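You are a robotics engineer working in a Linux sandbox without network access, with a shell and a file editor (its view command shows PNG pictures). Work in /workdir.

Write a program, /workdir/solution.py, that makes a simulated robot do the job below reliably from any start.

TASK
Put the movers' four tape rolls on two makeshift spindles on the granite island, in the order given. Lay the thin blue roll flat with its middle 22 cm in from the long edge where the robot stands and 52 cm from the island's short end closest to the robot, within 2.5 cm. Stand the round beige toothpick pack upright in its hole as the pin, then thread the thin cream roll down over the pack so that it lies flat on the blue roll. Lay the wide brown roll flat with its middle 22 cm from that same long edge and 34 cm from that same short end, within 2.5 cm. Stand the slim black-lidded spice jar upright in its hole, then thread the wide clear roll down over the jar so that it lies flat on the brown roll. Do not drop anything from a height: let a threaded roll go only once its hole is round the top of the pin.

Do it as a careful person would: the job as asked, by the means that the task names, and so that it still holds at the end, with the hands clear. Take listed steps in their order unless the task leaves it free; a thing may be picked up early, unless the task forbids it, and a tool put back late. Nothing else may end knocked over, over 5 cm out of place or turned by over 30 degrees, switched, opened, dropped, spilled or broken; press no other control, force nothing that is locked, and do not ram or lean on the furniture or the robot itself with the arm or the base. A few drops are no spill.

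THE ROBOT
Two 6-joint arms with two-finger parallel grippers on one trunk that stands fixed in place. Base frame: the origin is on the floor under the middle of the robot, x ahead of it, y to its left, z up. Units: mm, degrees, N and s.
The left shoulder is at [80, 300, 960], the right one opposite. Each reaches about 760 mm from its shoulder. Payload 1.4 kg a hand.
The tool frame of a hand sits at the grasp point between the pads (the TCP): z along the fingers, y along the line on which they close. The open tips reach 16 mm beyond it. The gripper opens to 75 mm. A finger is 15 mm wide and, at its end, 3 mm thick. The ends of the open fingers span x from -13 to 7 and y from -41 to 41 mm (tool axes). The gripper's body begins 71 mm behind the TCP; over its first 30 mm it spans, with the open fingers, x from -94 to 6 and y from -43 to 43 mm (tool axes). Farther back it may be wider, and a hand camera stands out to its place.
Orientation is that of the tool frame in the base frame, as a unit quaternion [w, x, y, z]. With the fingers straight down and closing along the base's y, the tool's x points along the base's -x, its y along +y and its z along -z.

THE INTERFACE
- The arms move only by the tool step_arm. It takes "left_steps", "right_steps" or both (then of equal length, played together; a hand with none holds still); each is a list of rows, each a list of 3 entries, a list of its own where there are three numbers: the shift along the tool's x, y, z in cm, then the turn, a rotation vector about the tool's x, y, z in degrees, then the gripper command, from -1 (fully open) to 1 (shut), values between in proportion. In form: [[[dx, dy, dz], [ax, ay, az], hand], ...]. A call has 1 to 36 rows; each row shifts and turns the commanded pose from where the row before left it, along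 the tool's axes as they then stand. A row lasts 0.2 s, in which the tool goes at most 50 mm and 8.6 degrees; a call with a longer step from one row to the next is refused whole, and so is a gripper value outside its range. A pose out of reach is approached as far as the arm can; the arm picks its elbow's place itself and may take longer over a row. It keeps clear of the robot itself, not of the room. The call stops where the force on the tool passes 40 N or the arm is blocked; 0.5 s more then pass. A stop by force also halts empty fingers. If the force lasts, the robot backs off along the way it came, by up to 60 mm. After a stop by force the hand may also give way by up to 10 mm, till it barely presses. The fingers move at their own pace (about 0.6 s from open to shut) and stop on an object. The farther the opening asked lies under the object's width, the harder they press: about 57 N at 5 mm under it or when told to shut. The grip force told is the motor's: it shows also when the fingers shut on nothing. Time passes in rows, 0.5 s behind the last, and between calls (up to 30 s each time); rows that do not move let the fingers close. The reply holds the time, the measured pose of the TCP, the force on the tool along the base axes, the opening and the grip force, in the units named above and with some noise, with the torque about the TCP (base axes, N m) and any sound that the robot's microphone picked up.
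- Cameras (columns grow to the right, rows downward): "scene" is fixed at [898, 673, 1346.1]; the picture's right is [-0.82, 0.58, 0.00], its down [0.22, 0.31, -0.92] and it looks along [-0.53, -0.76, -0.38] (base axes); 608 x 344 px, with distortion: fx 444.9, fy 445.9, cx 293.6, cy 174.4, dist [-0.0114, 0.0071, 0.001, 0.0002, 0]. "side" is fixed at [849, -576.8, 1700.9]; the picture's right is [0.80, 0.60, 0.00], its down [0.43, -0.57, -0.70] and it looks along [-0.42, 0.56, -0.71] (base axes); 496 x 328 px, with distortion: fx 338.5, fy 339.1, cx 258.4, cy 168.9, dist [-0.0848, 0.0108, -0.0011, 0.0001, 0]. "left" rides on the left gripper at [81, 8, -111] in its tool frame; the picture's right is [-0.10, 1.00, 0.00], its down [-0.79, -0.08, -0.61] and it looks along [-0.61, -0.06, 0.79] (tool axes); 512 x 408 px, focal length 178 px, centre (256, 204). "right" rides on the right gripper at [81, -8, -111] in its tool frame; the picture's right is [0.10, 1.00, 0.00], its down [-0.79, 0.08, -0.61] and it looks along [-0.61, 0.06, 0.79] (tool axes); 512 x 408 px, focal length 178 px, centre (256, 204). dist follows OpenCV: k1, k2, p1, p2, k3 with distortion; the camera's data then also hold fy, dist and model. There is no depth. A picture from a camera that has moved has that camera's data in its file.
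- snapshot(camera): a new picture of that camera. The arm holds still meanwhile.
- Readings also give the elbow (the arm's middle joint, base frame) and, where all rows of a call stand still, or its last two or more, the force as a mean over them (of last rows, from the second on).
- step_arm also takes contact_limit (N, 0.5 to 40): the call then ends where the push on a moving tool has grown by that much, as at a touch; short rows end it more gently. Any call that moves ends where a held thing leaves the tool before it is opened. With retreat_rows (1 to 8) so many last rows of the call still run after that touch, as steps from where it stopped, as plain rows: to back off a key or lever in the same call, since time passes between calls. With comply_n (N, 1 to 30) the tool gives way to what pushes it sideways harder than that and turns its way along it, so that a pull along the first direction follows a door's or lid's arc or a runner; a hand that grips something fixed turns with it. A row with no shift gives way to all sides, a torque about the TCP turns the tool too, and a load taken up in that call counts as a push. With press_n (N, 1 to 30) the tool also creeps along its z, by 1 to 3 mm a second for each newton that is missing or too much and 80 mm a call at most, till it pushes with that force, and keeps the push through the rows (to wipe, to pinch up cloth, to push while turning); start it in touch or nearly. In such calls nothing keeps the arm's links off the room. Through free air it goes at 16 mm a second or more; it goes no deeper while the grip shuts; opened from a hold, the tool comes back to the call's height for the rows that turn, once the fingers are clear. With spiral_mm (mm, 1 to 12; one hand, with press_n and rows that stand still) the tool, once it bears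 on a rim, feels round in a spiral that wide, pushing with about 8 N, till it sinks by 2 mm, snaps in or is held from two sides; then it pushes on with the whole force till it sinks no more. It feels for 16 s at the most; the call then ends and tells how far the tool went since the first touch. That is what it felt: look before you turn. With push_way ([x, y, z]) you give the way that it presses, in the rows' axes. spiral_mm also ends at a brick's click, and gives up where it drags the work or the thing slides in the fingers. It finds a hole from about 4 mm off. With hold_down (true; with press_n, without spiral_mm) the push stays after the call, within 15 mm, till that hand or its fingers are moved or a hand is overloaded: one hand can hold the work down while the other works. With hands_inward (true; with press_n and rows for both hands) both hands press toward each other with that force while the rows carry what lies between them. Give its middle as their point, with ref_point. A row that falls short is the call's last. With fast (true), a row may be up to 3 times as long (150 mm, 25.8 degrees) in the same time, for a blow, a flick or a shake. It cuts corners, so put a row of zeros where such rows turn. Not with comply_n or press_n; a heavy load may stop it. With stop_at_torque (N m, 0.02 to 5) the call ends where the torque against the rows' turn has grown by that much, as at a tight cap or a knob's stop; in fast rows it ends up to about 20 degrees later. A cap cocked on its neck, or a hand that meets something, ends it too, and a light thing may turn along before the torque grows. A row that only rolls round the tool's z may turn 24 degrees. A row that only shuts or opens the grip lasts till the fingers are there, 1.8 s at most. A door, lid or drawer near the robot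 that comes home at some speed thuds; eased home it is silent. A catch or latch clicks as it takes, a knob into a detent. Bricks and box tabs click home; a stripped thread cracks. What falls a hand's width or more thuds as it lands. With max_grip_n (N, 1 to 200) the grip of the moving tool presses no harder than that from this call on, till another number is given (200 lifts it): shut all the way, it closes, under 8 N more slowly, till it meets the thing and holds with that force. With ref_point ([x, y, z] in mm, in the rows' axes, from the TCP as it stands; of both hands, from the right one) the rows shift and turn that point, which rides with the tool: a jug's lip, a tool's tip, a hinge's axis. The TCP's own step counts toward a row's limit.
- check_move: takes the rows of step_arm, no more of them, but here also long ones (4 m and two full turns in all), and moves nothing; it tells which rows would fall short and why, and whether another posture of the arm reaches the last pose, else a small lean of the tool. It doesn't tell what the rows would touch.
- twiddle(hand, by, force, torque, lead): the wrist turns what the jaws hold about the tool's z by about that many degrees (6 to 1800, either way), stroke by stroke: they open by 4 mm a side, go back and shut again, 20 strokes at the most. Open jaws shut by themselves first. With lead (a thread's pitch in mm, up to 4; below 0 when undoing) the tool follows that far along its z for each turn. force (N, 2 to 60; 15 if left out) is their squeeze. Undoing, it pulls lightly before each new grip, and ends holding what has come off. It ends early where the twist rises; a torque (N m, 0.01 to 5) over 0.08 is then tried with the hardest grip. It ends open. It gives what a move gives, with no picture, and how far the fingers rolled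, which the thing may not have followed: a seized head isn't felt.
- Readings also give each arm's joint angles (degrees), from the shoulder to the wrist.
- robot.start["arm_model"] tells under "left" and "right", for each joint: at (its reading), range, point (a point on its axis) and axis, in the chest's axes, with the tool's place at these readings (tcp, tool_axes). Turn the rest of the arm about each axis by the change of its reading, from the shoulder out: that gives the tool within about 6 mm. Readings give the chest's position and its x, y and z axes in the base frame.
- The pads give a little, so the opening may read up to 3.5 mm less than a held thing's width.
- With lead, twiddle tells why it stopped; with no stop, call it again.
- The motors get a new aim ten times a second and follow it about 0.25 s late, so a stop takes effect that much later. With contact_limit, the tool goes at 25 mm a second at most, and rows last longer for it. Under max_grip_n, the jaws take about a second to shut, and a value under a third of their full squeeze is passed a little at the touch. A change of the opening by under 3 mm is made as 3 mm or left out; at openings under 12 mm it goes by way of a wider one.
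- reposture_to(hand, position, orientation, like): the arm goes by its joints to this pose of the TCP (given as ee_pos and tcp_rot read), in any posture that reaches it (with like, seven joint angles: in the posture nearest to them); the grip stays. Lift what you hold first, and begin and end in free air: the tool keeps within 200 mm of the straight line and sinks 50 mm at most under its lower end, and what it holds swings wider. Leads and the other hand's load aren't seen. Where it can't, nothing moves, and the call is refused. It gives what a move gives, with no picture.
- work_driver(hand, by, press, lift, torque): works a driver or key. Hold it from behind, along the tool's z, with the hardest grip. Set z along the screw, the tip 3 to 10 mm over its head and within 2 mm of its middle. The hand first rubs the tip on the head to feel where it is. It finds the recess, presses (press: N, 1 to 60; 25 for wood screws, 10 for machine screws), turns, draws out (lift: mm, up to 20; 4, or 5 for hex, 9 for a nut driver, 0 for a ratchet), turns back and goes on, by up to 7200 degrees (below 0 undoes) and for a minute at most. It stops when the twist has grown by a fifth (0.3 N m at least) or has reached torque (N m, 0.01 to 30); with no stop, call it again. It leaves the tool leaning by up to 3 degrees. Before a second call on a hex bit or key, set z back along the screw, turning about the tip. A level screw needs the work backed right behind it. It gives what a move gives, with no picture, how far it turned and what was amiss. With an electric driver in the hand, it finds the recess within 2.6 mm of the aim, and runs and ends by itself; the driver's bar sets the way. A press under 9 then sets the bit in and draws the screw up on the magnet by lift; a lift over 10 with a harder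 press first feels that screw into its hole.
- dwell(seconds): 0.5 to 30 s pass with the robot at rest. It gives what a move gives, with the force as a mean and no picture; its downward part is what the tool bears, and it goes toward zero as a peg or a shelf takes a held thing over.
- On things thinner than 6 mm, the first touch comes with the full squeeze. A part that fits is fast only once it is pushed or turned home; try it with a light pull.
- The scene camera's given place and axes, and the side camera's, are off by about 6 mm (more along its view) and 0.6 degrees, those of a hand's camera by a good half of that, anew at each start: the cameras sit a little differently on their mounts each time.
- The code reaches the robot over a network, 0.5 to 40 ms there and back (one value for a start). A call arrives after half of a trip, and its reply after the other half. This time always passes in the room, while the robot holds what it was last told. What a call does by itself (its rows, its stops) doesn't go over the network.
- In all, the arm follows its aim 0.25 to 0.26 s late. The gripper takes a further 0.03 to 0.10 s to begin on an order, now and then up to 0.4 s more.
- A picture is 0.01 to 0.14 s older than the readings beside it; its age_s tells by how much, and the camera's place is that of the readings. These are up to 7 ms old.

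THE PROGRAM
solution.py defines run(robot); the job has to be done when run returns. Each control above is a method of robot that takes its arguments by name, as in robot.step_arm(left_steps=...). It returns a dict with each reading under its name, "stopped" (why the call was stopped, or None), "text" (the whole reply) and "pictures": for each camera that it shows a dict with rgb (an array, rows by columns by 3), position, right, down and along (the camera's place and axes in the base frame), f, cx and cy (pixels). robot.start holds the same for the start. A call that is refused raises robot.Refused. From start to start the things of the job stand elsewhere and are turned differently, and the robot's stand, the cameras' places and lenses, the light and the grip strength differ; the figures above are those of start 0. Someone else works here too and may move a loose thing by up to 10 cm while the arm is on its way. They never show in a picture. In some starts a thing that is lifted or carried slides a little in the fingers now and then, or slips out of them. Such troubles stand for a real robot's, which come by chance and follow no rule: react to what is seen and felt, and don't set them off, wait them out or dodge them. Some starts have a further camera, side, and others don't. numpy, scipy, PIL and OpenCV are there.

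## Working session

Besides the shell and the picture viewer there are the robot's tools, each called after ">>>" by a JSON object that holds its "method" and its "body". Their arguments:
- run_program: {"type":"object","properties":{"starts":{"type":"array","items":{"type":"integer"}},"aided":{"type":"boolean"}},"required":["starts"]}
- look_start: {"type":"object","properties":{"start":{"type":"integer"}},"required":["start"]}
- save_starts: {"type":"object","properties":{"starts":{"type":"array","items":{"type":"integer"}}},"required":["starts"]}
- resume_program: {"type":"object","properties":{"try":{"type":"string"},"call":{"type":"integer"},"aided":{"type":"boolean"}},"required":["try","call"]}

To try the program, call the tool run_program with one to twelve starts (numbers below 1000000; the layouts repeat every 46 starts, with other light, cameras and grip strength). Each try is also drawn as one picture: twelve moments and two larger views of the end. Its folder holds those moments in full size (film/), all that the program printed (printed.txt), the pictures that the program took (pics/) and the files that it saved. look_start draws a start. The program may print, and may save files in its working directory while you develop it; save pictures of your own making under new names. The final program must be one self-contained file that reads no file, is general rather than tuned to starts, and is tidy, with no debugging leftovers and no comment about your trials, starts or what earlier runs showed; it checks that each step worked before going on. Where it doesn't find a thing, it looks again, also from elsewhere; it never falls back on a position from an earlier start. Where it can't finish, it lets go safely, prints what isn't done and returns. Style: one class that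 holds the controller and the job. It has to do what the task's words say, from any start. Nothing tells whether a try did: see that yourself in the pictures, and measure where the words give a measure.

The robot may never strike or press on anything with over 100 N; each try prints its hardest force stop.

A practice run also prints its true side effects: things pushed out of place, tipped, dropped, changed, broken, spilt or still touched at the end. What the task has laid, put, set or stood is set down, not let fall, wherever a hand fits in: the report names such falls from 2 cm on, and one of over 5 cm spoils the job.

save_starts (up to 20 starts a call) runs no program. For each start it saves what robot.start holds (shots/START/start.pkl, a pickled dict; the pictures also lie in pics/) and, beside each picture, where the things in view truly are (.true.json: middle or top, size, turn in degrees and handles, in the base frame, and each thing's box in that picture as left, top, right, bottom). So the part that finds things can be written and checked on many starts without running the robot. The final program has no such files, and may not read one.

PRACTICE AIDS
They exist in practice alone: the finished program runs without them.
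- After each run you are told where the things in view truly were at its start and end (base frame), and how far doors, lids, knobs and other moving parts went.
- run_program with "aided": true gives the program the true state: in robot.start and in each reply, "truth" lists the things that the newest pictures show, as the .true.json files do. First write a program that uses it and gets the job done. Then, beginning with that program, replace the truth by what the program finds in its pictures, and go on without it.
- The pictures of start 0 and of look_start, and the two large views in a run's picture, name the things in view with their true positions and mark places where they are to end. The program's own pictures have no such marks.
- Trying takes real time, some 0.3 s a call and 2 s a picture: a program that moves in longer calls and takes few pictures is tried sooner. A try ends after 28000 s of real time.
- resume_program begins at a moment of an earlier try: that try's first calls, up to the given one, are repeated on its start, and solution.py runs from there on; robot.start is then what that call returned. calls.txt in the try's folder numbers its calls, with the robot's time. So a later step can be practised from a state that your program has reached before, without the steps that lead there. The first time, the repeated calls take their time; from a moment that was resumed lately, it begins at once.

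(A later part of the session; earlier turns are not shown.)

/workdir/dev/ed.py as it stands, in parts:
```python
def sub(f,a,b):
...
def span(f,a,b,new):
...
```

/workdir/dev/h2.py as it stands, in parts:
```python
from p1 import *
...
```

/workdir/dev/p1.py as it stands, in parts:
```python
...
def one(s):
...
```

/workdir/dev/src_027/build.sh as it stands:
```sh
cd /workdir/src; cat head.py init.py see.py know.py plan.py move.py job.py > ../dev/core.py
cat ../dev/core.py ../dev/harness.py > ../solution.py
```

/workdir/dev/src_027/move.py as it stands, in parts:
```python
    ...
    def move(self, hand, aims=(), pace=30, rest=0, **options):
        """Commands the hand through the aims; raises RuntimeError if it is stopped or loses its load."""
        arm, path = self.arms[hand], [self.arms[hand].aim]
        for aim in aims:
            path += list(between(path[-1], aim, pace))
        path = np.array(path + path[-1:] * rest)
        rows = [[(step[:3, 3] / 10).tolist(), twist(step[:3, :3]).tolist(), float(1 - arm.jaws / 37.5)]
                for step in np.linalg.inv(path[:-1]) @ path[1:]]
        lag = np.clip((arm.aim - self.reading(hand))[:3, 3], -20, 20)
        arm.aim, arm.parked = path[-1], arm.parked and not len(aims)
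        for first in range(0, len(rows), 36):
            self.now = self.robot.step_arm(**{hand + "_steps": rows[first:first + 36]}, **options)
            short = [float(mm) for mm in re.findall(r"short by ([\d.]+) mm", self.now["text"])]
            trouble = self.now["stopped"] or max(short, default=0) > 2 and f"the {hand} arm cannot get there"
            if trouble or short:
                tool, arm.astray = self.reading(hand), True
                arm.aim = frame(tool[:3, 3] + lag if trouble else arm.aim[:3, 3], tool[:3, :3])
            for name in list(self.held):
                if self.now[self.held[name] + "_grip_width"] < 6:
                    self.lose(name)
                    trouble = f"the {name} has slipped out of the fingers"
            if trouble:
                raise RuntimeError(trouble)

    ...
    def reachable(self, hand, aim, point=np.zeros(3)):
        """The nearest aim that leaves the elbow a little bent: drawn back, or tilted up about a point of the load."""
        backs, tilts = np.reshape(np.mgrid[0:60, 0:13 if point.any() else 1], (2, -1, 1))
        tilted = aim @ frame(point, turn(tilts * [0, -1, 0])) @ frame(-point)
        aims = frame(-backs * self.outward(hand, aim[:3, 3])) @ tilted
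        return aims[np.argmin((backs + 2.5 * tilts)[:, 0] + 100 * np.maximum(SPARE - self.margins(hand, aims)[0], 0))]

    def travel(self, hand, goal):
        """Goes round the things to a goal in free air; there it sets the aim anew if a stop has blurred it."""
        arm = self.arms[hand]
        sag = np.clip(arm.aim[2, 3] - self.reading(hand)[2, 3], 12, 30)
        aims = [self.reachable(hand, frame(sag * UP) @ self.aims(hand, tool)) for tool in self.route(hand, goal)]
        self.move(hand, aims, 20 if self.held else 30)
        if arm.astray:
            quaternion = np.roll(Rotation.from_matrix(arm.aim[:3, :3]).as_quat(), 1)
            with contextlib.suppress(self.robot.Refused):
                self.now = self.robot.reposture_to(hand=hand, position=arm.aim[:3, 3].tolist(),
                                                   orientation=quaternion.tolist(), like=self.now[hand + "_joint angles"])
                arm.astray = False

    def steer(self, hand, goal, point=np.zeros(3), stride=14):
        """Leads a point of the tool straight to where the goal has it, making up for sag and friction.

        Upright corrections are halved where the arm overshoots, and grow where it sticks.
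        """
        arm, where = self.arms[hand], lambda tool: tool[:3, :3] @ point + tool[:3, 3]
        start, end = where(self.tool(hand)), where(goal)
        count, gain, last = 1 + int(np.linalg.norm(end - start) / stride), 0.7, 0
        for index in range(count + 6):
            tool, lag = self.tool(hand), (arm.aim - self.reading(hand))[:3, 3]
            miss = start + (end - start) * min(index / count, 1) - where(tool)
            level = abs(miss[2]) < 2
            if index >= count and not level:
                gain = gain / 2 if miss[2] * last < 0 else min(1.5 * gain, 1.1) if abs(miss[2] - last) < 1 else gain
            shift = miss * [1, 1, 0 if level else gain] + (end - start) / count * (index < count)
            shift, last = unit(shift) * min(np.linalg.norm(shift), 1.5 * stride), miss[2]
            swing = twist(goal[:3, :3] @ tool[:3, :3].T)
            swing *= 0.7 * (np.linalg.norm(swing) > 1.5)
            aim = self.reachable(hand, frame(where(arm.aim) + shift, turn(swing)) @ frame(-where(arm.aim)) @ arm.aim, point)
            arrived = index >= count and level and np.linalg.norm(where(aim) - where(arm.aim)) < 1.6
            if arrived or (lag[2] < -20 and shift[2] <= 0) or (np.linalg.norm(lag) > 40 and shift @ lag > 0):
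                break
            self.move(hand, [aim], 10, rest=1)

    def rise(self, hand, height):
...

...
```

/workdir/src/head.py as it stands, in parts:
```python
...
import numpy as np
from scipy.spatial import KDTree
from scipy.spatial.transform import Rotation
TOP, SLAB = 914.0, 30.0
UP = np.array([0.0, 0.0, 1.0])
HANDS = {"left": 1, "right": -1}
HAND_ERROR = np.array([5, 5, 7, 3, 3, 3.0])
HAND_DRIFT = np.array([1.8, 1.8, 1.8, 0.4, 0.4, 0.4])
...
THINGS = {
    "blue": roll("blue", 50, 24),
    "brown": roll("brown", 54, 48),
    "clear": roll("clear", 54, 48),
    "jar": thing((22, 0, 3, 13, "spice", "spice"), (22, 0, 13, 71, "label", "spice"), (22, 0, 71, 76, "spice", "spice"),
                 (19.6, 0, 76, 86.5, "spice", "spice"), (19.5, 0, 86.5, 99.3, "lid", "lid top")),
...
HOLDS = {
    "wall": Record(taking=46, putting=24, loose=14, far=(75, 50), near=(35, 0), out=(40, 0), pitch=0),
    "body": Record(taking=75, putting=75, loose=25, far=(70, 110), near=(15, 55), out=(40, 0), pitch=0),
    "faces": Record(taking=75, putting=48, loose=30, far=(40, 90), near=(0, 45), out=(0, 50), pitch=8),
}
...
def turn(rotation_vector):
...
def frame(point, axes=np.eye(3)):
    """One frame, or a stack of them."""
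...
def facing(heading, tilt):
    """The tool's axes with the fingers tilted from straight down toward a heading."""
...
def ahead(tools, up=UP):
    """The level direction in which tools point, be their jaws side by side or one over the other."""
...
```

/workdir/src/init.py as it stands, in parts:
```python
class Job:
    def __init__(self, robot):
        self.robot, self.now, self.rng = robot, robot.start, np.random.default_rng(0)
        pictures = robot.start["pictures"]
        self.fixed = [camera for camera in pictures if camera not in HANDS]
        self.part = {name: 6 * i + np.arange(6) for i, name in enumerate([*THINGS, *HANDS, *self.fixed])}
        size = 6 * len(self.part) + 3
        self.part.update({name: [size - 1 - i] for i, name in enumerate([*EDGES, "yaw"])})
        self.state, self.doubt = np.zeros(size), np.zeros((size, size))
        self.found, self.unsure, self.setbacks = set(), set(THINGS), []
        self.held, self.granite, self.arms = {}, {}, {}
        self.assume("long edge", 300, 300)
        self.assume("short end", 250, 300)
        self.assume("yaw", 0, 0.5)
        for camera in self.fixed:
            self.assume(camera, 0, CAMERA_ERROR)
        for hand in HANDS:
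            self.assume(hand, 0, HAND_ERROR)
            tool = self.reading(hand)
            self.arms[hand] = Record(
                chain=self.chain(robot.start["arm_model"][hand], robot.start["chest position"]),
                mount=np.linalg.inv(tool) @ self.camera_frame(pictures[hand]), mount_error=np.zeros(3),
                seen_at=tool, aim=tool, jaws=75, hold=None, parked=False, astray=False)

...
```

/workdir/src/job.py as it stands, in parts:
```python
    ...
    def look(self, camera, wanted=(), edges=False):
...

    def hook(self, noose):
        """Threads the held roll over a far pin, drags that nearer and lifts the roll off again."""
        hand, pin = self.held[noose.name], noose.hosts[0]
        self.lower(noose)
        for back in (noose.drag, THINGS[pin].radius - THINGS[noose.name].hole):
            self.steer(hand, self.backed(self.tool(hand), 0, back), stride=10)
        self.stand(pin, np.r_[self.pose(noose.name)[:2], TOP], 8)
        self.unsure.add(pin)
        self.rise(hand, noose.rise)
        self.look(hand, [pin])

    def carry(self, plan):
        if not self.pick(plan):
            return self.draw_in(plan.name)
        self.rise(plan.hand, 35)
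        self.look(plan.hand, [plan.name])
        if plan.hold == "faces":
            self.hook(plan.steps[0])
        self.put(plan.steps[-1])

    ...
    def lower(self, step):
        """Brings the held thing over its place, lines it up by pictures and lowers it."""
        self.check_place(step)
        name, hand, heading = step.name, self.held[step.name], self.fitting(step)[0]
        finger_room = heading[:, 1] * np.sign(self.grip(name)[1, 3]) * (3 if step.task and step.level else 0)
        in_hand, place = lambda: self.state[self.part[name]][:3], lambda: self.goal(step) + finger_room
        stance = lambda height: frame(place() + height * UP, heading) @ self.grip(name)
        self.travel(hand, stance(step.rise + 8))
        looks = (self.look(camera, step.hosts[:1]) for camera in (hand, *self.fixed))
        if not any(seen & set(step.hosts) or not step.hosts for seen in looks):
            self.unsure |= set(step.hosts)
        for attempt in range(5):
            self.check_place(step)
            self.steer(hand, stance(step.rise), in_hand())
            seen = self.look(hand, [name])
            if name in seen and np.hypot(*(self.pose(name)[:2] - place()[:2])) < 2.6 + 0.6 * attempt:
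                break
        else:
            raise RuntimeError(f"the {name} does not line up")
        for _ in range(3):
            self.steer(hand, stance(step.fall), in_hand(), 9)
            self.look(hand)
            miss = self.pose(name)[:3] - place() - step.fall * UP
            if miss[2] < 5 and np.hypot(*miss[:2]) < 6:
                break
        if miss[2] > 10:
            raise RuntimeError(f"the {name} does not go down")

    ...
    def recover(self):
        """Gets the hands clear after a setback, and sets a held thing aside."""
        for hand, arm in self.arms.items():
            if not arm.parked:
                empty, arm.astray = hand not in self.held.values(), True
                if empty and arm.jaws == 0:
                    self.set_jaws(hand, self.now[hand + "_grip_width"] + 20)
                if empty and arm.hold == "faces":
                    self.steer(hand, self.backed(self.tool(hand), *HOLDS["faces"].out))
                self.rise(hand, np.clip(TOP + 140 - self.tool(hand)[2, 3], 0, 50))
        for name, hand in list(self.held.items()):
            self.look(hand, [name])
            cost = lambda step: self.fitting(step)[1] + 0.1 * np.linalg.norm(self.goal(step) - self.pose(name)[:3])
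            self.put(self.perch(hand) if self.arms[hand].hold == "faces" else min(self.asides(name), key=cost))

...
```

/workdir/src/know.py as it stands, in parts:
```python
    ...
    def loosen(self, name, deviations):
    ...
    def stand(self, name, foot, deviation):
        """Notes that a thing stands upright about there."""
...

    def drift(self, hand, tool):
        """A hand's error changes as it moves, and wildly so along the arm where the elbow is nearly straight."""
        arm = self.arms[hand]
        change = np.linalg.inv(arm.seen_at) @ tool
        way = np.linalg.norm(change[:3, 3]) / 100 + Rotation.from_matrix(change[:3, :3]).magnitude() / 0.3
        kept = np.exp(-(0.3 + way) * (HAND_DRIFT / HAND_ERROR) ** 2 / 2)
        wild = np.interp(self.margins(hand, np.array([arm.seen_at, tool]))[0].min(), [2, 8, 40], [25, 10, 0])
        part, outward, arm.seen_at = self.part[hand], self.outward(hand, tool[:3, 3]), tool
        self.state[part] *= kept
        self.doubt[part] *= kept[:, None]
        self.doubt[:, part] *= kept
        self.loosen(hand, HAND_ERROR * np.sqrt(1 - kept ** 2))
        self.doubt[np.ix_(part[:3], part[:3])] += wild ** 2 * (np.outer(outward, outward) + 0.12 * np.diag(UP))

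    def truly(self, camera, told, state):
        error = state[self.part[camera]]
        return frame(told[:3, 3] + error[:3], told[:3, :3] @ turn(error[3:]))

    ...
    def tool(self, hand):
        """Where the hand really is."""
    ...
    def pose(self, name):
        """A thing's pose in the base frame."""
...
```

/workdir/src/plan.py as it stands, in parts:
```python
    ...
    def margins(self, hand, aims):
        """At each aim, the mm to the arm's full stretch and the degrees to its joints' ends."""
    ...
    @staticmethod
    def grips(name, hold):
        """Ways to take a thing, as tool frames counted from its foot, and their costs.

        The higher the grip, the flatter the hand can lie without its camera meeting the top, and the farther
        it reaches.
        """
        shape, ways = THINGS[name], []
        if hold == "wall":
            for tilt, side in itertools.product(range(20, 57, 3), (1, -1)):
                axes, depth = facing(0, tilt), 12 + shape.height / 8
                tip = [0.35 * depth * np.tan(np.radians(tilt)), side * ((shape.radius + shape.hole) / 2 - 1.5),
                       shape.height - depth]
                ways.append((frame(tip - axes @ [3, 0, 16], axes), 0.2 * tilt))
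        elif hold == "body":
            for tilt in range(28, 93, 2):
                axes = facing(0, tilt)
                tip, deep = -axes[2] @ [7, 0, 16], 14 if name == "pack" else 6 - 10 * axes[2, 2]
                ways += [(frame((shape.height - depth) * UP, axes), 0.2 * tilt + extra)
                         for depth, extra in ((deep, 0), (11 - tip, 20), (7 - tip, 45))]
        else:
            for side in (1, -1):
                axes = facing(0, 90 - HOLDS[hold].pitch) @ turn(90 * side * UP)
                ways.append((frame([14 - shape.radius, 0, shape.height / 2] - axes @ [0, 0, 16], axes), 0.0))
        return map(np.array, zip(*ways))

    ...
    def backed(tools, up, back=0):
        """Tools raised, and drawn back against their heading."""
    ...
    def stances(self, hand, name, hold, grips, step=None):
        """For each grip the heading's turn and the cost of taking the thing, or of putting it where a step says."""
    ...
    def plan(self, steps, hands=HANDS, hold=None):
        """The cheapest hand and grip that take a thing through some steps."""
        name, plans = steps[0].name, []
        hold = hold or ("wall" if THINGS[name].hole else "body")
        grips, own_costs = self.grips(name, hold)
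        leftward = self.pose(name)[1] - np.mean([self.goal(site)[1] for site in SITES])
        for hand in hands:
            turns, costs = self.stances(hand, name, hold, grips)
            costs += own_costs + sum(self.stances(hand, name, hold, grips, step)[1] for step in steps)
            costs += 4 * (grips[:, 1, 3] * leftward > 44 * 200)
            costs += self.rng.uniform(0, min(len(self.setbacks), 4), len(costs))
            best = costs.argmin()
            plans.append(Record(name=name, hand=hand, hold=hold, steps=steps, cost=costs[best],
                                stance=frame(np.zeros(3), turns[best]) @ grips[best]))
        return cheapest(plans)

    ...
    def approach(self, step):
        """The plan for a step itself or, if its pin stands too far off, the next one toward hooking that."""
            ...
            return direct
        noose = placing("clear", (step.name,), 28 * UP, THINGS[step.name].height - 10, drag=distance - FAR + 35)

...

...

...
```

View /workdir/view/a.png

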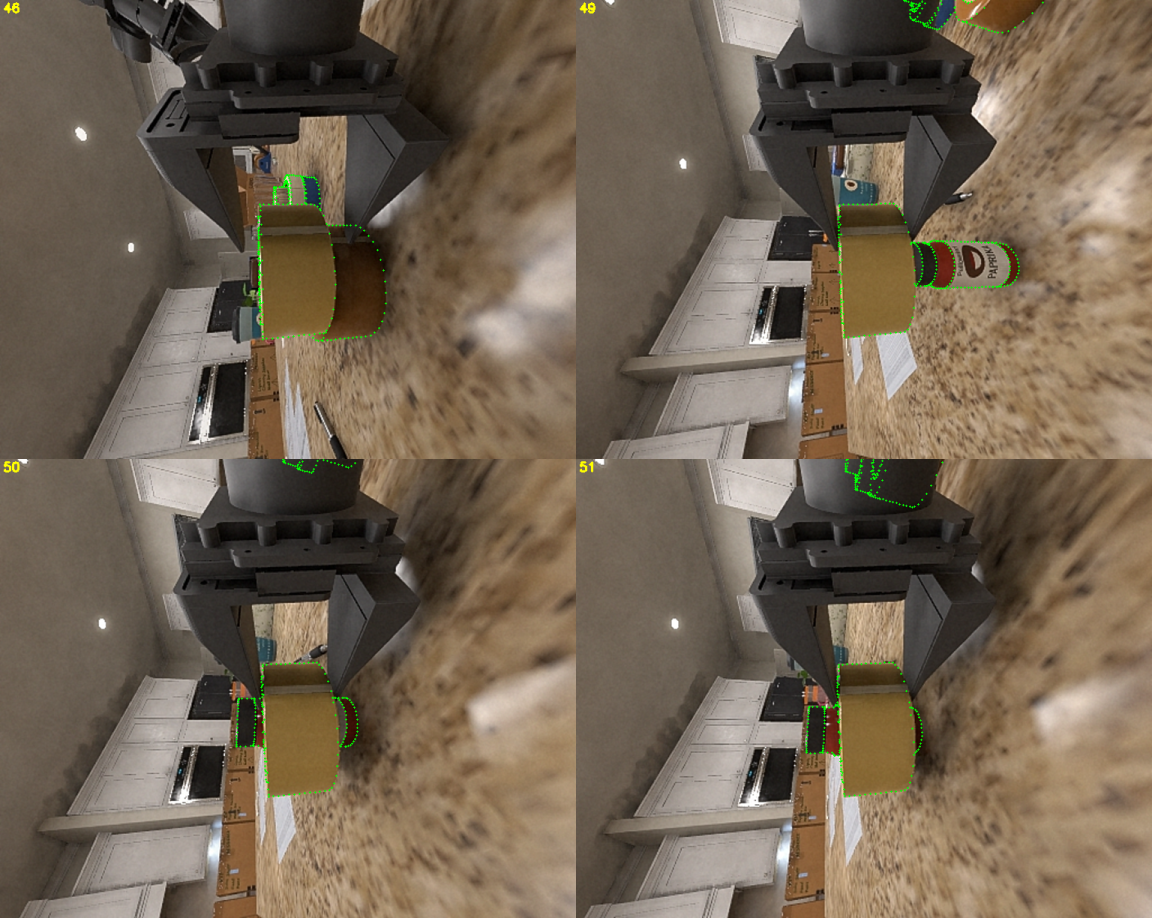

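```bash
cd /workdir/src; export OMP_NUM_THREADS=1; PYTHONPATH=../dev python - <<'E'
from ed import *
span('know.py','    def drift(','    def truly(','''    def drift(self, hand, tool):
        """A hand's error changes as it moves, and wildly so along the arm where the elbow is nearly straight.

        It stems from the joints before the last, so in tool axes it turns with that one.
        """
        arm, part, spin = self.arms[hand], self.part[hand], self.now[hand + "_joint angles"][-1]
        change, outward = np.linalg.inv(arm.seen_at) @ tool, self.outward(hand, tool[:3, 3])
        way = np.linalg.norm(change[:3, 3]) / 100 + Rotation.from_matrix(change[:3, :3]).magnitude() / 0.3
        kept = np.exp(-(0.3 + way) * (HAND_DRIFT / HAND_ERROR) ** 2 / 2)
        wild = np.interp(self.margins(hand, np.array([arm.seen_at, tool]))[0].min(), [2, 8, 40], [25, 10, 0])
        onward = np.eye(len(self.state))
        onward[np.ix_(part, part)] = kept * block_diag(np.eye(3), turn((spin - arm.spin) * UP))
        self.state, self.doubt, arm.seen_at, arm.spin = onward @ self.state, onward @ self.doubt @ onward.T, tool, spin
        self.loosen(hand, HAND_ERROR * np.sqrt(1 - kept ** 2))
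        self.doubt[np.ix_(part[:3], part[:3])] += wild ** 2 * (np.outer(outward, outward) + 0.12 * np.diag(UP))

''')
sub('head.py','from scipy.spatial import KDTree','from scipy.linalg import block_diag\nfrom scipy.spatial import KDTree')
sub('init.py','seen_at=tool, aim=tool,','seen_at=tool, spin=0, aim=tool,')
sub('move.py','[:3, 3], -20, 20)','[:3, 3], -20, 45)')
sub('move.py','backs + 2.5 * tilts','backs + 1.5 * tilts')
sub('move.py','[2, 3], 12, 30)','[2, 3], 12, 45)')
sub('move.py','''            if arrived or (lag[2] < -20 and shift[2] <= 0) or (np.linalg.norm(lag) > 40 and shift @ lag > 0):
''','''            strained = np.linalg.norm(lag * [1, 1, 0.6]) > 40 and shift @ lag > 0
            if arrived or strained or (lag[2] < -20 and shift[2] <= 0):
''')
span('job.py','    def hook(','    def carry(','''    def hook(self, noose):
        """Threads the held roll over a far pin, drags that nearer and lifts the roll off again."""
        hand, pin = self.held[noose.name], noose.hosts[0]
        self.lower(noose)
        self.rise(hand, 5)  # Takes up the joints' friction, or the hand would dip as it draws back.
        for back in (noose.drag, THINGS[pin].radius - THINGS[noose.name].hole):
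            self.steer(hand, self.backed(self.tool(hand), 0, back), stride=8)
        self.stand(pin, np.r_[self.pose(noose.name)[:2], TOP], 8)
        self.unsure.add(pin)
        self.rise(hand, noose.rise + 15)
        if pin not in self.look(hand, [pin]) or self.pose(noose.name)[2] < TOP + THINGS[pin].height + 15:
            raise RuntimeError(f"the hook has not come clear of the {pin}")

''')
sub('plan.py','28 * UP, THINGS[step.name].height - 10','26 * UP, THINGS[step.name].height - 8')
sub('job.py','np.clip(TOP + 140 - self.tool(hand)[2, 3], 0, 50)','max(TOP + 160 - self.tool(hand)[2, 3], 15)')
sub('job.py','''            if name in seen and np.hypot(*(self.pose(name)[:2] - place()[:2])) < 2.6 + 0.6 * attempt:''','''            allowed = 2.6 + attempt * (1.8 if "jar" in (name, *step.hosts) else 0.6)
            if name in seen and np.hypot(*(self.pose(name)[:2] - place()[:2])) < allowed:''')
E
sh build.sh; cd ../dev; python p1.py 7; cat > n.sh <<'E'
# usage: n.sh RUN PATTERN COUNT
awk "/$2/{f=1} f" /workdir/runs/$1/notes.txt | sed -E 's/ \|.*//; s/<genexpr>:[0-9]+<?//g; s/:[0-9]+//g' | cut -c1-190 | head -$3
E
```

```text
7: blue r38/11 pack r60/14 cream r44/11 brown l41/8 clear^ l41/84 clearHOOK l82/60 clear*[ 460. -130.] l44/38 jar l70/14 clear l53/11 7.6s
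```

>>> {"method": "run_program", "body": {"starts": [7,15], "aided": true}}

```text
start 7: the program ran to its end; ended at 505 s after 513 calls; force stops 0; side effects: none; picture: runs/028_start7/film.png
truly, at the start (base frame, mm): masking tape roll middle [502.0, -157.0, 926.0], turned 6.0 degrees; near corner of the island top [540.0, 0.0, 914.0], turned -90.0 degrees; toothpick pack middle [700.0, -116.0, 947.0], turned -90.0 degrees; masking tape roll middle [614.0, -304.0, 926.0], turned -146.0 degrees; packing tape roll middle [598.0, 192.0, 938.0], turned -91.0 degrees; paprika jar middle [829.0, 267.0, 964.0], turned -116.0 degrees; packing tape roll middle [620.0, 314.0, 938.0], turned -90.0 degrees; cutlery top drawer middle [599.0, 90.0, 769.0], slid to 0.0 (shut 0.0, open 430.0); toddler drawer middle [597.0, -610.0, 768.0], slid to 0.0 (shut 0.0, open 430.0)
truly, at the end (base frame, mm): masking tape roll middle [602.0, -92.0, 926.0], turned 10.0 degrees; near corner of the island top [540.0, 0.0, 914.0], turned -90.0 degrees; toothpick pack middle [604.0, -95.0, 947.0], turned -96.0 degrees; masking tape roll middle [605.0, -92.0, 950.0], turned -124.0 degrees; packing tape roll middle [604.0, 84.0, 938.0], turned -104.0 degrees; paprika jar middle [604.0, 84.0, 964.0], turned -120.0 degrees; packing tape roll middle [605.0, 87.0, 986.0], turned -110.0 degrees; drinking glass middle [720.0, -500.0, 969.0], turned -90.0 degrees
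truly, parts that move: cutlery top drawer slides from 0 (shut) to 430 (open) mm: 0 at the start, 0 to 0 on the way, 0 at the end; toddler drawer slides from 0 (shut) to 430 (open) mm: 0 at the start, 0 to 0 on the way, 0 at the end; cutlery second drawer slides from 0 (shut) to 430 (open) mm: 0 at the start, 0 to 0 on the way, 0 at the end; wipes tub lid turns from 0 (shut) to 110 (open) degrees: -0 at the start, -0 to -0 on the way, -0 at the end
PICK clear left cost 85 
PICK clear left cost 61 
PICK clear left cost 41 
  REPLY 501 {'stopped': None, 'clock': 492.9, 'left hand out of reach, approached as far as the arm can': "row 1 (row 1: the arm can't take that pose from this posture; short by 0.0 mm and 4.0 degrees)"}
Both spindles are done.
VERDICT mask(2,-2,12) mask(5,-2,36) toot(4,-5,33) pack(4,-6,24) pack(5,-3,72) papr(4,-6,50)

start 15: the program ran to its end; ended at 408 s after 408 calls; force stops 0; side effects: none; picture: runs/028_start15/film.png
truly, at the start (base frame, mm): masking tape roll middle [424.0, -304.0, 926.0], turned -177.0 degrees; near corner of the island top [540.0, -200.0, 914.0], turned -90.0 degrees; toothpick pack middle [700.0, -299.0, 947.0], turned -90.0 degrees; masking tape roll middle [582.0, -420.0, 926.0], turned 114.0 degrees; packing tape roll middle [447.0, 59.0, 938.0], turned -141.0 degrees; paprika jar middle [808.0, 113.0, 964.0], turned 86.0 degrees; packing tape roll middle [620.0, 131.0, 938.0], turned -90.0 degrees
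truly, at the end (base frame, mm): masking tape roll middle [603.0, -296.0, 926.0], turned -173.0 degrees; near corner of the island top [540.0, -200.0, 914.0], turned -90.0 degrees; toothpick pack middle [606.0, -298.0, 947.0], turned -90.0 degrees; masking tape roll middle [604.0, -295.0, 950.0], turned 87.0 degrees; packing tape roll middle [604.0, -117.0, 938.0], turned -169.0 degrees; paprika jar middle [808.0, 113.0, 964.0], turned 86.0 degrees; packing tape roll middle [583.0, -101.0, 986.0], turned -139.0 degrees
truly, parts that move: cutlery top drawer slides from 0 (shut) to 430 (open) mm: 0 at the start, 0 to 0 on the way, 0 at the end; cutlery second drawer slides from 0 (shut) to 430 (open) mm: 0 at the start, 0 to 0 on the way, 0 at the end
 of reach, approached as far as the arm can': 'row 1 (row 1: joint 6 at its end (1 is at the shoulder); short by 26.0 mm and 0.0 degrees)'}
Setback: the left arm cannot get there
PICK clear left cost 22 
  REPLY 406 {'stopped': None, 'clock': 407.5, 'left hand out of reach, approached as far as the arm can': 'row 1 (row 1: joint 4 at its end (1 is at the shoulder); short by 9.0 mm and 0.0 degrees)'}
Setback: the left arm cannot get there
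Stopped: the left arm cannot get there
  REPLY 407 {'stopped': None, 'clock': 408.3, 'left hand out of reach, approached as far as the arm can': 'row 1 (row 1: joint 4 at its end (1 is at the shoulder); short by 10.0 mm and 0.0 degrees)'}
Stopped: the left arm cannot get there
Not done: stand the spice jar in the brown roll; thread the clear roll over the jar
VERDICT mask(3,-6,12) mask(4,-5,36) toot(6,-8,33) pack(4,-7,24) pack(-17,9,72) papr(208,223,50)
```

```bash
cd /workdir/dev; sh n.sh 028_start15 'faces aside' 40; echo; tail -32 ../runs/028_start15/moves.txt | cut -c1-170
```

```text
PICK clear left cost 60 tilt 82 off [-44.2  34.1  26.2] at [ 585.1 -104.3  962.2] to [811.8 110.6 940. ] faces aside True t=287.6 call 291
  #52 look left pick H[-12.1   0.9  11.8  -4.5  -2.2  -1.3] clear[ 2.3  1.2 -1.1]t0
  steer 1 miss[0.3 0.1 1.2] ang 0.5 lag[ 1.3 -1.7 -0.4] F[-3.1, 1.6, 1.2] w74.2
  #53 look left pick H[-15.6   4.1  14.9   3.3   1.7  -0.5] clear[ 3.   0.7 -1. ]t0
  steer 4 miss[0.7 0.  1.4] ang 0.2 lag[ 0.5 -1.6 -4.7] F[-4.8, 2.6, 0.3] w74.2
  #54 look left close_in H[-18.    5.1  15.8   3.6   1.5  -0.7] clear[-5.5  6.8 -0.3]t0
  CLOSE past 12.9 plan 26.2 82.0 true 75.5 82.3
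  jaws 0 47.8 55.7
  steer 8 miss[-0.8 -0.4  2.2] ang 0.4 lag[ 0.8 -0.9 34.5] F[3.8, -2.4, -2.7] w47.8
  #55 look left carry H[-17.9   4.4  15.    3.4   1.7  -0.3] clear[-1.5  2.4  1.4]t1
  #56 look left  H[-17.9  -0.3  12.8   2.8   2.7  -0.9] jar[ 5.1 -1.7  0.1]t0 clear[ 4.8 -2.9  2.7]t14
  steer 9 miss[-7.6  2.4 -1.8] ang 1.0 lag[-1.   0.7 43.4] F[3.4, -0.7, -3.4] w47.8
  #57 look left lower<hook H[-19.4  -0.2  12.7   2.8   2.7  -0.9] clear[ 5.  -3.7  4. ]t12
  steer 1 miss[-8.9  1.9  1.6] ang 1.0 lag[-0.7  1.  41.9] F[3.0, -0.7, -2.6] w47.8
  #58 look left lower<hook H[-19.7  -0.3  13.3   2.8   2.7  -0.9] clear[ 4.3 -4.1  4. ]t12
  steer 1 miss[-10.1   1.3   0.7] ang 0.9 lag[-0.4  2.4 41.3] F[4.2, -0.6, -2.1] w47.8
  #59 look left lower<hook H[-20.   -0.4  13.1   2.8   2.7  -0.9] clear[ 5.  -3.2  4.9]t13
  steer 1 miss[-10.3   3.3   1.2] ang 1.1 lag[ 0.2  1.5 39.9] F[3.7, -1.9, -2.3] w47.8
  #60 look left lower<hook H[-19.7  -0.5  13.    2.9   2.7  -0.8] clear[ 4.3 -3.2  4.4]t13
  steer 1 miss[-10.2   3.1   1.3] ang 1.4 lag[ 0.7  0.7 38.6] F[3.2, -1.9, -2.2] w47.8
  #61 look left lower<hook H[-19.4  -0.4  13.2   2.8   2.7  -0.8] clear[ 4.3 -3.3  4.7]t13
Setback: the clear does not line up
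  steer 7 miss[-7.3  1.9  6. ] ang 0.5 lag[ 3.4  0.5 29. ] F[-3.0, 1.0, -3.9] w47.8
  #62 look left recover H[-20.5  -0.5  14.1   2.9   2.7  -0.8] clear[ 4.4 -3.7  5.3]t12
  resync
  #63 look left  H[-12.7   3.5  12.7   3.4   0.9  -0.1] brown[ 2.7 -0.1 -0.3]t0 clear[1.8 0.2 2.9]t16
  steer 3 miss[-1.  -1.1 -0.2] ang 1.2 lag[ 3.7 -3.2 14.4] F[-1.4, 0.8, 0.1] w47.8
  #64 look left lower<put H[-13.6   3.4  13.1   3.3   0.9   0.1] clear[3.4 0.1 2.8]t14
  steer 8 miss[ 1.3 -1.6  4.4] ang 1.8 lag[ -1.7   1.2 -16.5] F[0.5, 0.5, 3.2] w47.8
  #65 look left lower<put H[-14.3   3.1  15.    3.3   0.8   0.2] clear[ 1.7 -1.4  3.4]t10
  steer 1 miss[ 1.3 -0.8  6.9] ang 2.0 lag[ -2.1   1.9 -22.3] F[-3.8, 1.2, 1.1] w47.8
  #66 look left lower<put H[-15.2   2.3  15.6   3.3   0.8   0.3] clear[3.5 0.1 3.1]t10
  steer 0 miss[ 1.4 -1.4  7.2] ang 1.3 lag[ -2.1   1.9 -22.2] F[-4.3, 2.6, 1.2] w47.8
  #67 look left lower<put H[-15.6   2.1  16.    3.2   0.7   0.4] clear[ 4.1 -0.1  3.3]t10
  RELEASE clear [-223.6 -216.4   11.5] tilt 6.8
  jaws 78 74.8 0.1
  steer 5 miss[-0.2  0.4 -0.7] ang 0.4 lag[0.1 0.6 8.6] F[-1.6, 1.4, -1.6] w74.8
  #68 look left release<release H[-14.9   2.   16.2   3.3   0.9   0.4] clear[ 6.5 -2.1 -0.9]t0
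  LIES clear [-223.9 -215.2   -0.9] False
PICK clear left cost 42 tilt 82 off [-44.4  33.8  26.2] at [ 589.6 -103.3  961.1] to [813.5 111.9 940. ] faces aside True t=384.0 call 386

369 370.4 left aim [559.2 -59.2 978.4] at [560.3 -59.3 991.3] [26.5, 36.5, 0.0, 90.3, -15.4, 69.9, 85.3] [0.3, 0.1, 1.6] 47.8
370 371.3 left aim [558.6 -58.2 974.5] at [560.3 -59.4 991. ] [26.5, 36.5, 0.0, 90.4, -15.5, 70.0, 85.2] [0.5, 0.5, 3.2] 47.8
371 372.1 left aim [558.6 -58.2 974.5] at [560.3 -59.4 990.9] [26.5, 36.5, 0.0, 90.4, -15.5, 70.0, 85.2] [0.5, 0.5, 2.0] 47.8
373 373.3 left aim [559.3 -56.6 969.2] at [561.4 -58.5 991.5] [26.4, 36.6, 0.0, 90.1, -15.1, 70.0, 85.8] [-3.8, 1.2, 1.1] 47.8
374 374.0 left aim [559.3 -56.6 969.2] at [561.4 -58.5 991.4] [26.4, 36.6, 0.0, 90.1, -15.1, 70.0, 85.8] [-4.3, 2.6, 1.2] 47.8
376 375.0 left aim [559.3 -56.6 969.2] at [561.5 -58.5 991.4] [26.4, 36.6, 0.0, 90.1, -15.1, 70.0, 85.8] [-4.9, 2.7, 2.1] 47.8
378 376.5 left aim [559.3 -56.6 969.2] at [558.8 -57.  976.4] [26.4, 37.4, 0.0, 90.1, -12.9, 69.9, 85.9] [-3.0, 1.6, -0.9] 74.8
379 377.9 left aim [537.2 -45.  969.2] at [538.7 -46.  966.4] [26.3, 33.7, 0.0, 97.7, -15.8, 69.9, 86.0] [4.5, -1.9, -0.2] 74.8
380 379.2 left aim [513.  -32.9 976.2] at [513.5 -34.5 970.4] [26.3, 28.1, 0.0, 105.2, -16.8, 69.8, 86.0] [5.3, -2.4, -0.6] 74.8
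381 380.1 left aim [513.9 -32.3 980.4] at [514.2 -33.3 973.8] [26.2, 27.7, 0.0, 106.1, -18.9, 69.8, 86.1] [4.5, -2.0, -1.0] 74.8
382 381.0 left aim [514.2 -32.8 982.2] at [514.3 -33.8 974.4] [26.2, 27.7, 0.0, 106.1, -18.8, 69.8, 86.1] [2.7, -1.2, -1.3] 74.8
383 381.9 left aim [514.4 -32.9 984.3] at [514.3 -33.5 975.7] [26.2, 27.6, 0.0, 106.0, -18.8, 69.8, 86.1] [-1.6, 1.4, -1.6] 74.8
384 383.3 left aim [ 474.3  -13.  1007.7] at [ 478.9  -15.7 1007.3] [26.2, 16.7, 0.0, 114.1, -16.6, 69.7, 86.0] [3.9, -1.6, 0.1] 74.8
385 384.0 left aim [ 474.3  -13.  1007.7] at [ 478.9  -15.7 1007.2] [26.2, 16.7, 0.0, 114.1, -16.6, 69.7, 86.0] [4.2, -1.0, -0.1] 74.8
388 389.5 left aim [ 496.8   -7.5 1023.1] at [ 499.6    8.6 1209.8] [20.7, 12.1, 0.0, 81.0, 18.9, 59.6, 117.7] [-7.9, 2.9, -5.0] 74.8
390 390.3 left aim [ 496.8   -7.5 1023.1] at [ 499.5    8.4 1209.9] [20.7, 12.1, 0.0, 81.0, 18.8, 59.7, 117.7] [-5.1, 1.3, -3.5] 74.8
392 392.3 left aim [ 481.3    8.7 1311.5] at [ 484.    24.6 1331.5] [19.3, 31.5, 0.0, 17.4, 64.6, 58.6, 117.7] [2.9, -2.7, 2.0] 74.8
393 393.4 left aim [ 469.4   12.6 1311.5] at [ 457.5   34.6 1358.4] [19.1, 20.4, 0.0, 32.6, 56.0, 58.3, 117.7] [-5.6, 1.8, -5.8] 74.8
394 394.3 left aim [ 482.5    9.9 1318.5] at [ 470.6   29.9 1338.5] [19.2, 29.6, 0.0, 17.7, 66.8, 58.3, 117.7] [3.8, -1.5, 1.7] 74.8
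395 395.5 left aim [ 470.6   13.6 1318.5] at [ 447.8   38.1 1357.9] [19.1, 18.7, 0.0, 33.9, 57.8, 58.3, 117.6] [-7.6, 1.4, -10.3] 74.8
396 396.6 left aim [ 462.4   19.4 1333.5] at [ 439.9   43.6 1371.5] [18.7, 25.2, 0.0, 17.1, 68.2, 57.9, 117.7] [-2.0, 0.7, -2.3] 74.8
397 397.6 left aim [ 449.8   35.  1355.8] at [ 427.3   55.  1375.8] [17.5, 23.4, 0.0, 16.9, 71.4, 57.0, 117.4] [1.2, -0.8, -0.6] 74.8
398 398.7 left aim [ 438.2   39.7 1355.8] at [ 411.4   62.2 1376.2] [17.1, 14.1, 0.0, 32.4, 65.1, 56.5, 117.0] [-2.3, -0.6, -4.3] 74.8
399 400.1 left aim [ 420.9   51.6 1370.8] at [ 390.4   75.6 1397.2] [15.6, 18.0, 0.0, 17.7, 75.0, 55.1, 116.6] [-1.3, -1.0, 0.1] 74.8
400 400.9 left aim [ 422.3   55.9 1375. ] at [ 391.8   75.9 1395. ] [15.5, 18.3, 0.0, 17.5, 75.4, 55.1, 116.7] [-1.6, -0.7, -2.0] 74.8
401 402.0 left aim [ 410.9   61.  1375. ] at [ 380.1   80.4 1392.5] [15.2, 11.0, 0.0, 29.8, 70.9, 54.8, 116.3] [-4.0, -1.1, -8.7] 74.8
402 403.1 left aim [ 399.7   66.6 1376.7] at [ 375.8   85.  1390.6] [14.5, 9.8, 0.0, 31.3, 71.5, 54.2, 116.1] [0.6, -1.1, -2.3] 74.8
403 404.2 left aim [ 381.5   72.7 1379.8] at [ 354.5   90.9 1397.5] [14.3, 4.9, 0.0, 36.0, 70.7, 54.0, 116.0] [3.0, -2.2, 5.6] 74.8
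404 405.4 left aim [ 373.1   78.  1378.1] at [ 344.6   96.3 1394.6] [13.6, 1.8, 0.0, 40.1, 70.3, 53.4, 115.6] [1.2, -1.7, 4.3] 74.8
405 406.7 left aim [ 373.1   78.  1393.1] at [ 339.2   97.7 1412. ] [13.6, 11.8, 0.0, 17.3, 82.4, 53.3, 115.7] [-1.9, -0.3, -1.1] 74.8
406 407.5 left aim [ 359.1   86.3 1399.3] at [ 325.2  106.  1418.2] [12.1, 10.8, 0.0, 15.6, 84.6, 51.9, 115.1] [-1.9, -1.8, -1.0] 74.8
407 408.3 left aim [ 357.    91.7 1394.5] at [ 323.1  111.4 1413.4] [10.8, 10.7, 0.0, 15.4, 87.0, 50.9, 114.8] [0.4, -3.0, -0.3] 74.8
```

```bash
cd /workdir/dev; sh n.sh 028_start7 'faces aside' 42
```

```text
PICK clear left cost 61 tilt 82 off [-52.   20.4  26.2] at [586.1  94.  961.4] to [833.3 267.5 940. ] faces aside True t=232.2 call 240
  #44 look left pick H[-12.2   3.1  12.6  -3.6   0.    0.9] clear[ 4.6  1.5 -0.8]t0
  steer 1 miss[0.2 0.1 0.7] ang 0.7 lag[ 2.3 -1.1  1.4] F[-2.7, 1.4, 1.6] w75.0
  #45 look left pick H[-10.4   0.3  11.1   3.6  -0.7   1.7] clear[ 4.5  1.6 -0.6]t0
  steer 4 miss[-0.6 -0.1  1. ] ang 0.2 lag[ 2.   1.7 -2.5] F[-3.3, -0.3, 0.6] w75.0
  #46 look left close_in H[-12.   -0.6  12.    3.4  -0.5   1.9] clear[ 4.5  1.6 -0.3]t0
  CLOSE past 13.8 plan 26.2 82.0 true 75.6 81.9
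  jaws 0 49.1 51.5
  steer 8 miss[-0.2  0.3  3.6] ang 0.7 lag[ 1.2 -0.3 23.2] F[3.0, -1.5, -1.1] w49.1
  #47 look left carry H[-12.3  -0.1  11.2   3.2  -0.4   1.9] clear[3.3 2.3 0.2]t1
  #48 look left  H[-11.6  -3.1  10.7   2.8   0.4   1.2] jar[ 4.8  1.1 -0. ]t0 clear[3.7 2.1 0.8]t13
  steer 8 miss[-4.9  0.2  4. ] ang 0.6 lag[ 2.8  3.  31.5] F[10.9, -0.3, 1.0] w49.1
  #49 look left lower<hook H[-12.1  -3.2  10.4   2.5   0.4   1. ] clear[3.8 2.2 1.2]t10
  steer 7 miss[ 0.4  0.4 -2.4] ang 0.9 lag[ 2.   2.2 26.3] F[2.8, -0.8, -1.3] w49.1
  #50 look left lower<hook H[-12.9  -3.3  11.1   2.4   0.4   0.9] clear[3.3 2.5 1.2]t9
  steer 10 miss[ 0.2  0.4 -1. ] ang 0.6 lag[ 5.   2.3 19.4] F[7.6, -0.6, 0.1] w49.1
  #51 look left lower<hook H[-11.3  -4.2  12.    2.5   0.5   0.7] clear[3.9 1.2 1.7]t9
  steer 4 miss[ 0.9  0.3 -1.4] ang 0.8 lag[ 4.5  2.4 36.5] F[-5.3, -0.1, -3.2] w49.0
  steer 13 miss[-0.7 -0.5  1.5] ang 1.1 lag[ 3.9 -4.5 31.2] F[8.0, 0.0, -2.2] w49.0
  steer 3 miss[ 0.2 -0.3 -0.5] ang 0.9 lag[ 7.   1.7 23.2] F[-5.0, 0.3, -0.9] w49.0
  steer 6 miss[ 0.8 -0.1  0.6] ang 1.3 lag[ 0.2  0.2 42.4] F[-1.0, 0.1, -4.0] w49.0
  #52 look left hook<carry H[-10.2  -3.5  11.5   2.4   0.5   0.7] jar[ 4.6 -0.1 -0.4]t0 clear[2.7 1.5 1.7]t11
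  #53 look left  H[-9.   1.4 10.7  2.7 -0.9  2.1] brown[ 4.3  0.4 -0.4]t0 clear[3.4 2.  1.4]t14
  steer 3 miss[0.4 0.8 1.1] ang 0.3 lag[ 3.1 -2.5 13.1] F[-0.2, 0.4, 0.3] w49.0
  #54 look left lower<put H[-9.8  1.2 11.3  2.8 -0.9  2.3] clear[4.1 1.  2.3]t10
  steer 8 miss[ 2.  -0.1  3.4] ang 1.9 lag[-2.2 -1.4 -6.5] F[-1.2, 0.2, 0.1] w49.0
  #55 look left lower<put H[-10.4   0.3  11.8   2.9  -0.8   2.4] clear[4.3 1.9 2.2]t8
  RELEASE clear [-179.2 -139.8    8.3] tilt 6.2
  jaws 79 75.0 0.0
  steer 2 miss[-0.1 -0.5 -1.5] ang 0.6 lag[-1.7  1.3  3.1] F[4.4, -1.4, -1.5] w75.0
  #56 look left release<release H[-11.    0.2  11.6   3.   -0.6   2.5] clear[ 5.6  0.6 -0.3]t0
  LIES clear [-179.7 -139.7   -0.3] False
PICK clear left cost 41 tilt 47 off [13.6 42.5 43.1] at [587.6  92.5 961.7] to [ 467.5 -133.4  914. ] wall aside True t=346.3 call 351
  #57 look left pick H[-4.7  1.1 11.4 -0.7 -3.2  1.5] clear[ 4.4  0.9 -0.3]t0
  steer 4 miss[ 0.8 -0.4 -1.9] ang 0.3 lag[-0.5  0.7  4. ] F[-2.9, 0.7, -2.5] w46.0
  #58 look left pick H[-3.7 -0.5 10.1 -1.  -3.   1.9] clear[ 4.3  1.2 -0.2]t0
  steer 3 miss[-0.1 -0.5 -0.4] ang 1.3 lag[0.9 1.1 7.6] F[3.6, -1.6, 1.0] w46.0
  #59 look left close_in H[-4.1 -1.8 10.2 -1.  -2.8  2. ] clear[4.1 1.2 0.2]t0
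  CLOSE past 12.6 plan 43.1 47.0 true 90.6 45.5
  jaws 0 21.1 51.9
  steer 2 miss[-0.4  0.5  1. ] ang 1.0 lag[ 6.1 -2.  10. ] F[-6.5, 2.2, -4.8] w21.1
  #60 look left carry H[-4.1 -1.3  9.6 -1.  -2.7  2.1] clear[3.7 2.5 0.2]t1
```

```bash
cd /workdir/src; export OMP_NUM_THREADS=1; PYTHONPATH=../dev python - <<'E'
from ed import *
sub('plan.py','def grips(name, hold):','def grips(hand, name, hold):')
sub('plan.py','''            for side in (1, -1):
                axes = facing(0, 90 - HOLDS[hold].pitch) @ turn(90 * side * UP)
                ways.append((frame([14 - shape.radius, 0, shape.height / 2] - axes @ [0, 0, 16], axes), 0.0))
''','''            axes = facing(0, 90 - HOLDS[hold].pitch) @ turn(90 * HANDS[hand] * UP)
            ways.append((frame([15 - shape.radius, 0, shape.height / 2] - axes @ [0, 0, 16], axes), 0.0))
''')
sub('plan.py','''        grips, own_costs = self.grips(name, hold)
''','')
sub('plan.py','''            turns, costs = self.stances(hand, name, hold, grips)
''','''            grips, own_costs = self.grips(hand, name, hold)
            turns, costs = self.stances(hand, name, hold, grips)
''')
sub('plan.py','fall=4)','fall=6)')
sub('move.py','''        tilted = aim @ frame(point, turn(tilts * [0, -1, 0])) @ frame(-point)
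''','''        tilted = aim @ frame(point, turn(tilts * (np.cross(ahead(aim), UP) @ aim[:3, :3]))) @ frame(-point)
''')
sub('move.py','''            short = [float(mm) for mm in re.findall(r"short by ([\\d.]+) mm", self.now["text"])]
            trouble = self.now["stopped"] or max(short, default=0) > 2 and f"the {hand} arm cannot get there"
''','''            short = re.findall(r"short by ([\\d.]+) mm and ([\\d.]+) degrees", self.now["text"])
            stuck = any(float(mm) > 2 or float(degrees) > 6 for mm, degrees in short)
            trouble = self.now["stopped"] or (stuck and f"the {hand} arm cannot get there")
''')
E
sh build.sh; cd ../dev; grep -h "short by" ../runs/02[3-8]*/notes.txt | grep -o "row [0-9]*: .*" | sed -E 's/row [0-9]+: //' | sort | uniq -c | sort -rn | head -20; python h2.py | cut -c1-120 | grep -v HOOK; grep -l "pack is" ../runs/*/notes.txt | tail -12
```

```text
      7 the arm can't take that pose from this posture; short by 0.0 mm and 4.0 degrees)"}
      2 the arm can't take that pose from this posture; short by 0.0 mm and 3.0 degrees)"}
      2 joint 4 at its end (1 is at the shoulder); short by 12.0 mm and 0.0 degrees)'}
      2 joint 4 at its end (1 is at the shoulder); short by 10.0 mm and 0.0 degrees)'}
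      1 the arm can't take that pose from this posture; short by 4.0 mm and 1.0 degrees)"}
      1 the arm can't take that pose from this posture; short by 19.0 mm and 1.0 degrees)"}
      1 joint 6 at its end (1 is at the shoulder); short by 8.0 mm and 0.0 degrees)'}
      1 joint 6 at its end (1 is at the shoulder); short by 30.0 mm and 1.0 degrees)'}
      1 joint 6 at its end (1 is at the shoulder); short by 28.0 mm and 0.0 degrees)'}
      1 joint 6 at its end (1 is at the shoulder); short by 26.0 mm and 0.0 degrees)'}
      1 joint 6 at its end (1 is at the shoulder); short by 1.0 mm and 7.0 degrees)'}
      1 joint 4 at its end (1 is at the shoulder); short by 9.0 mm and 0.0 degrees)'}
      1 joint 4 at its end (1 is at the shoulder); short by 24.0 mm and 0.0 degrees)'}
      1 joint 4 at its end (1 is at the shoulder); short by 11.0 mm and 0.0 degrees)'}
4 jar [817.  90.] d786: jar l86/261 clear l47/11 3s
24 jar [778.  12.] d774: jar l86/167 clear l56/12 3s
33 jar [826.  85.] d795: FAIL the jar is out of reach or hemmed in 2s
../runs/015_start17/notes.txt
../runs/015_start58/notes.txt
../runs/015_start7/notes.txt
../runs/018_start17/notes.txt
../runs/026_start112/notes.txt
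../runs/026_start114/notes.txt
```

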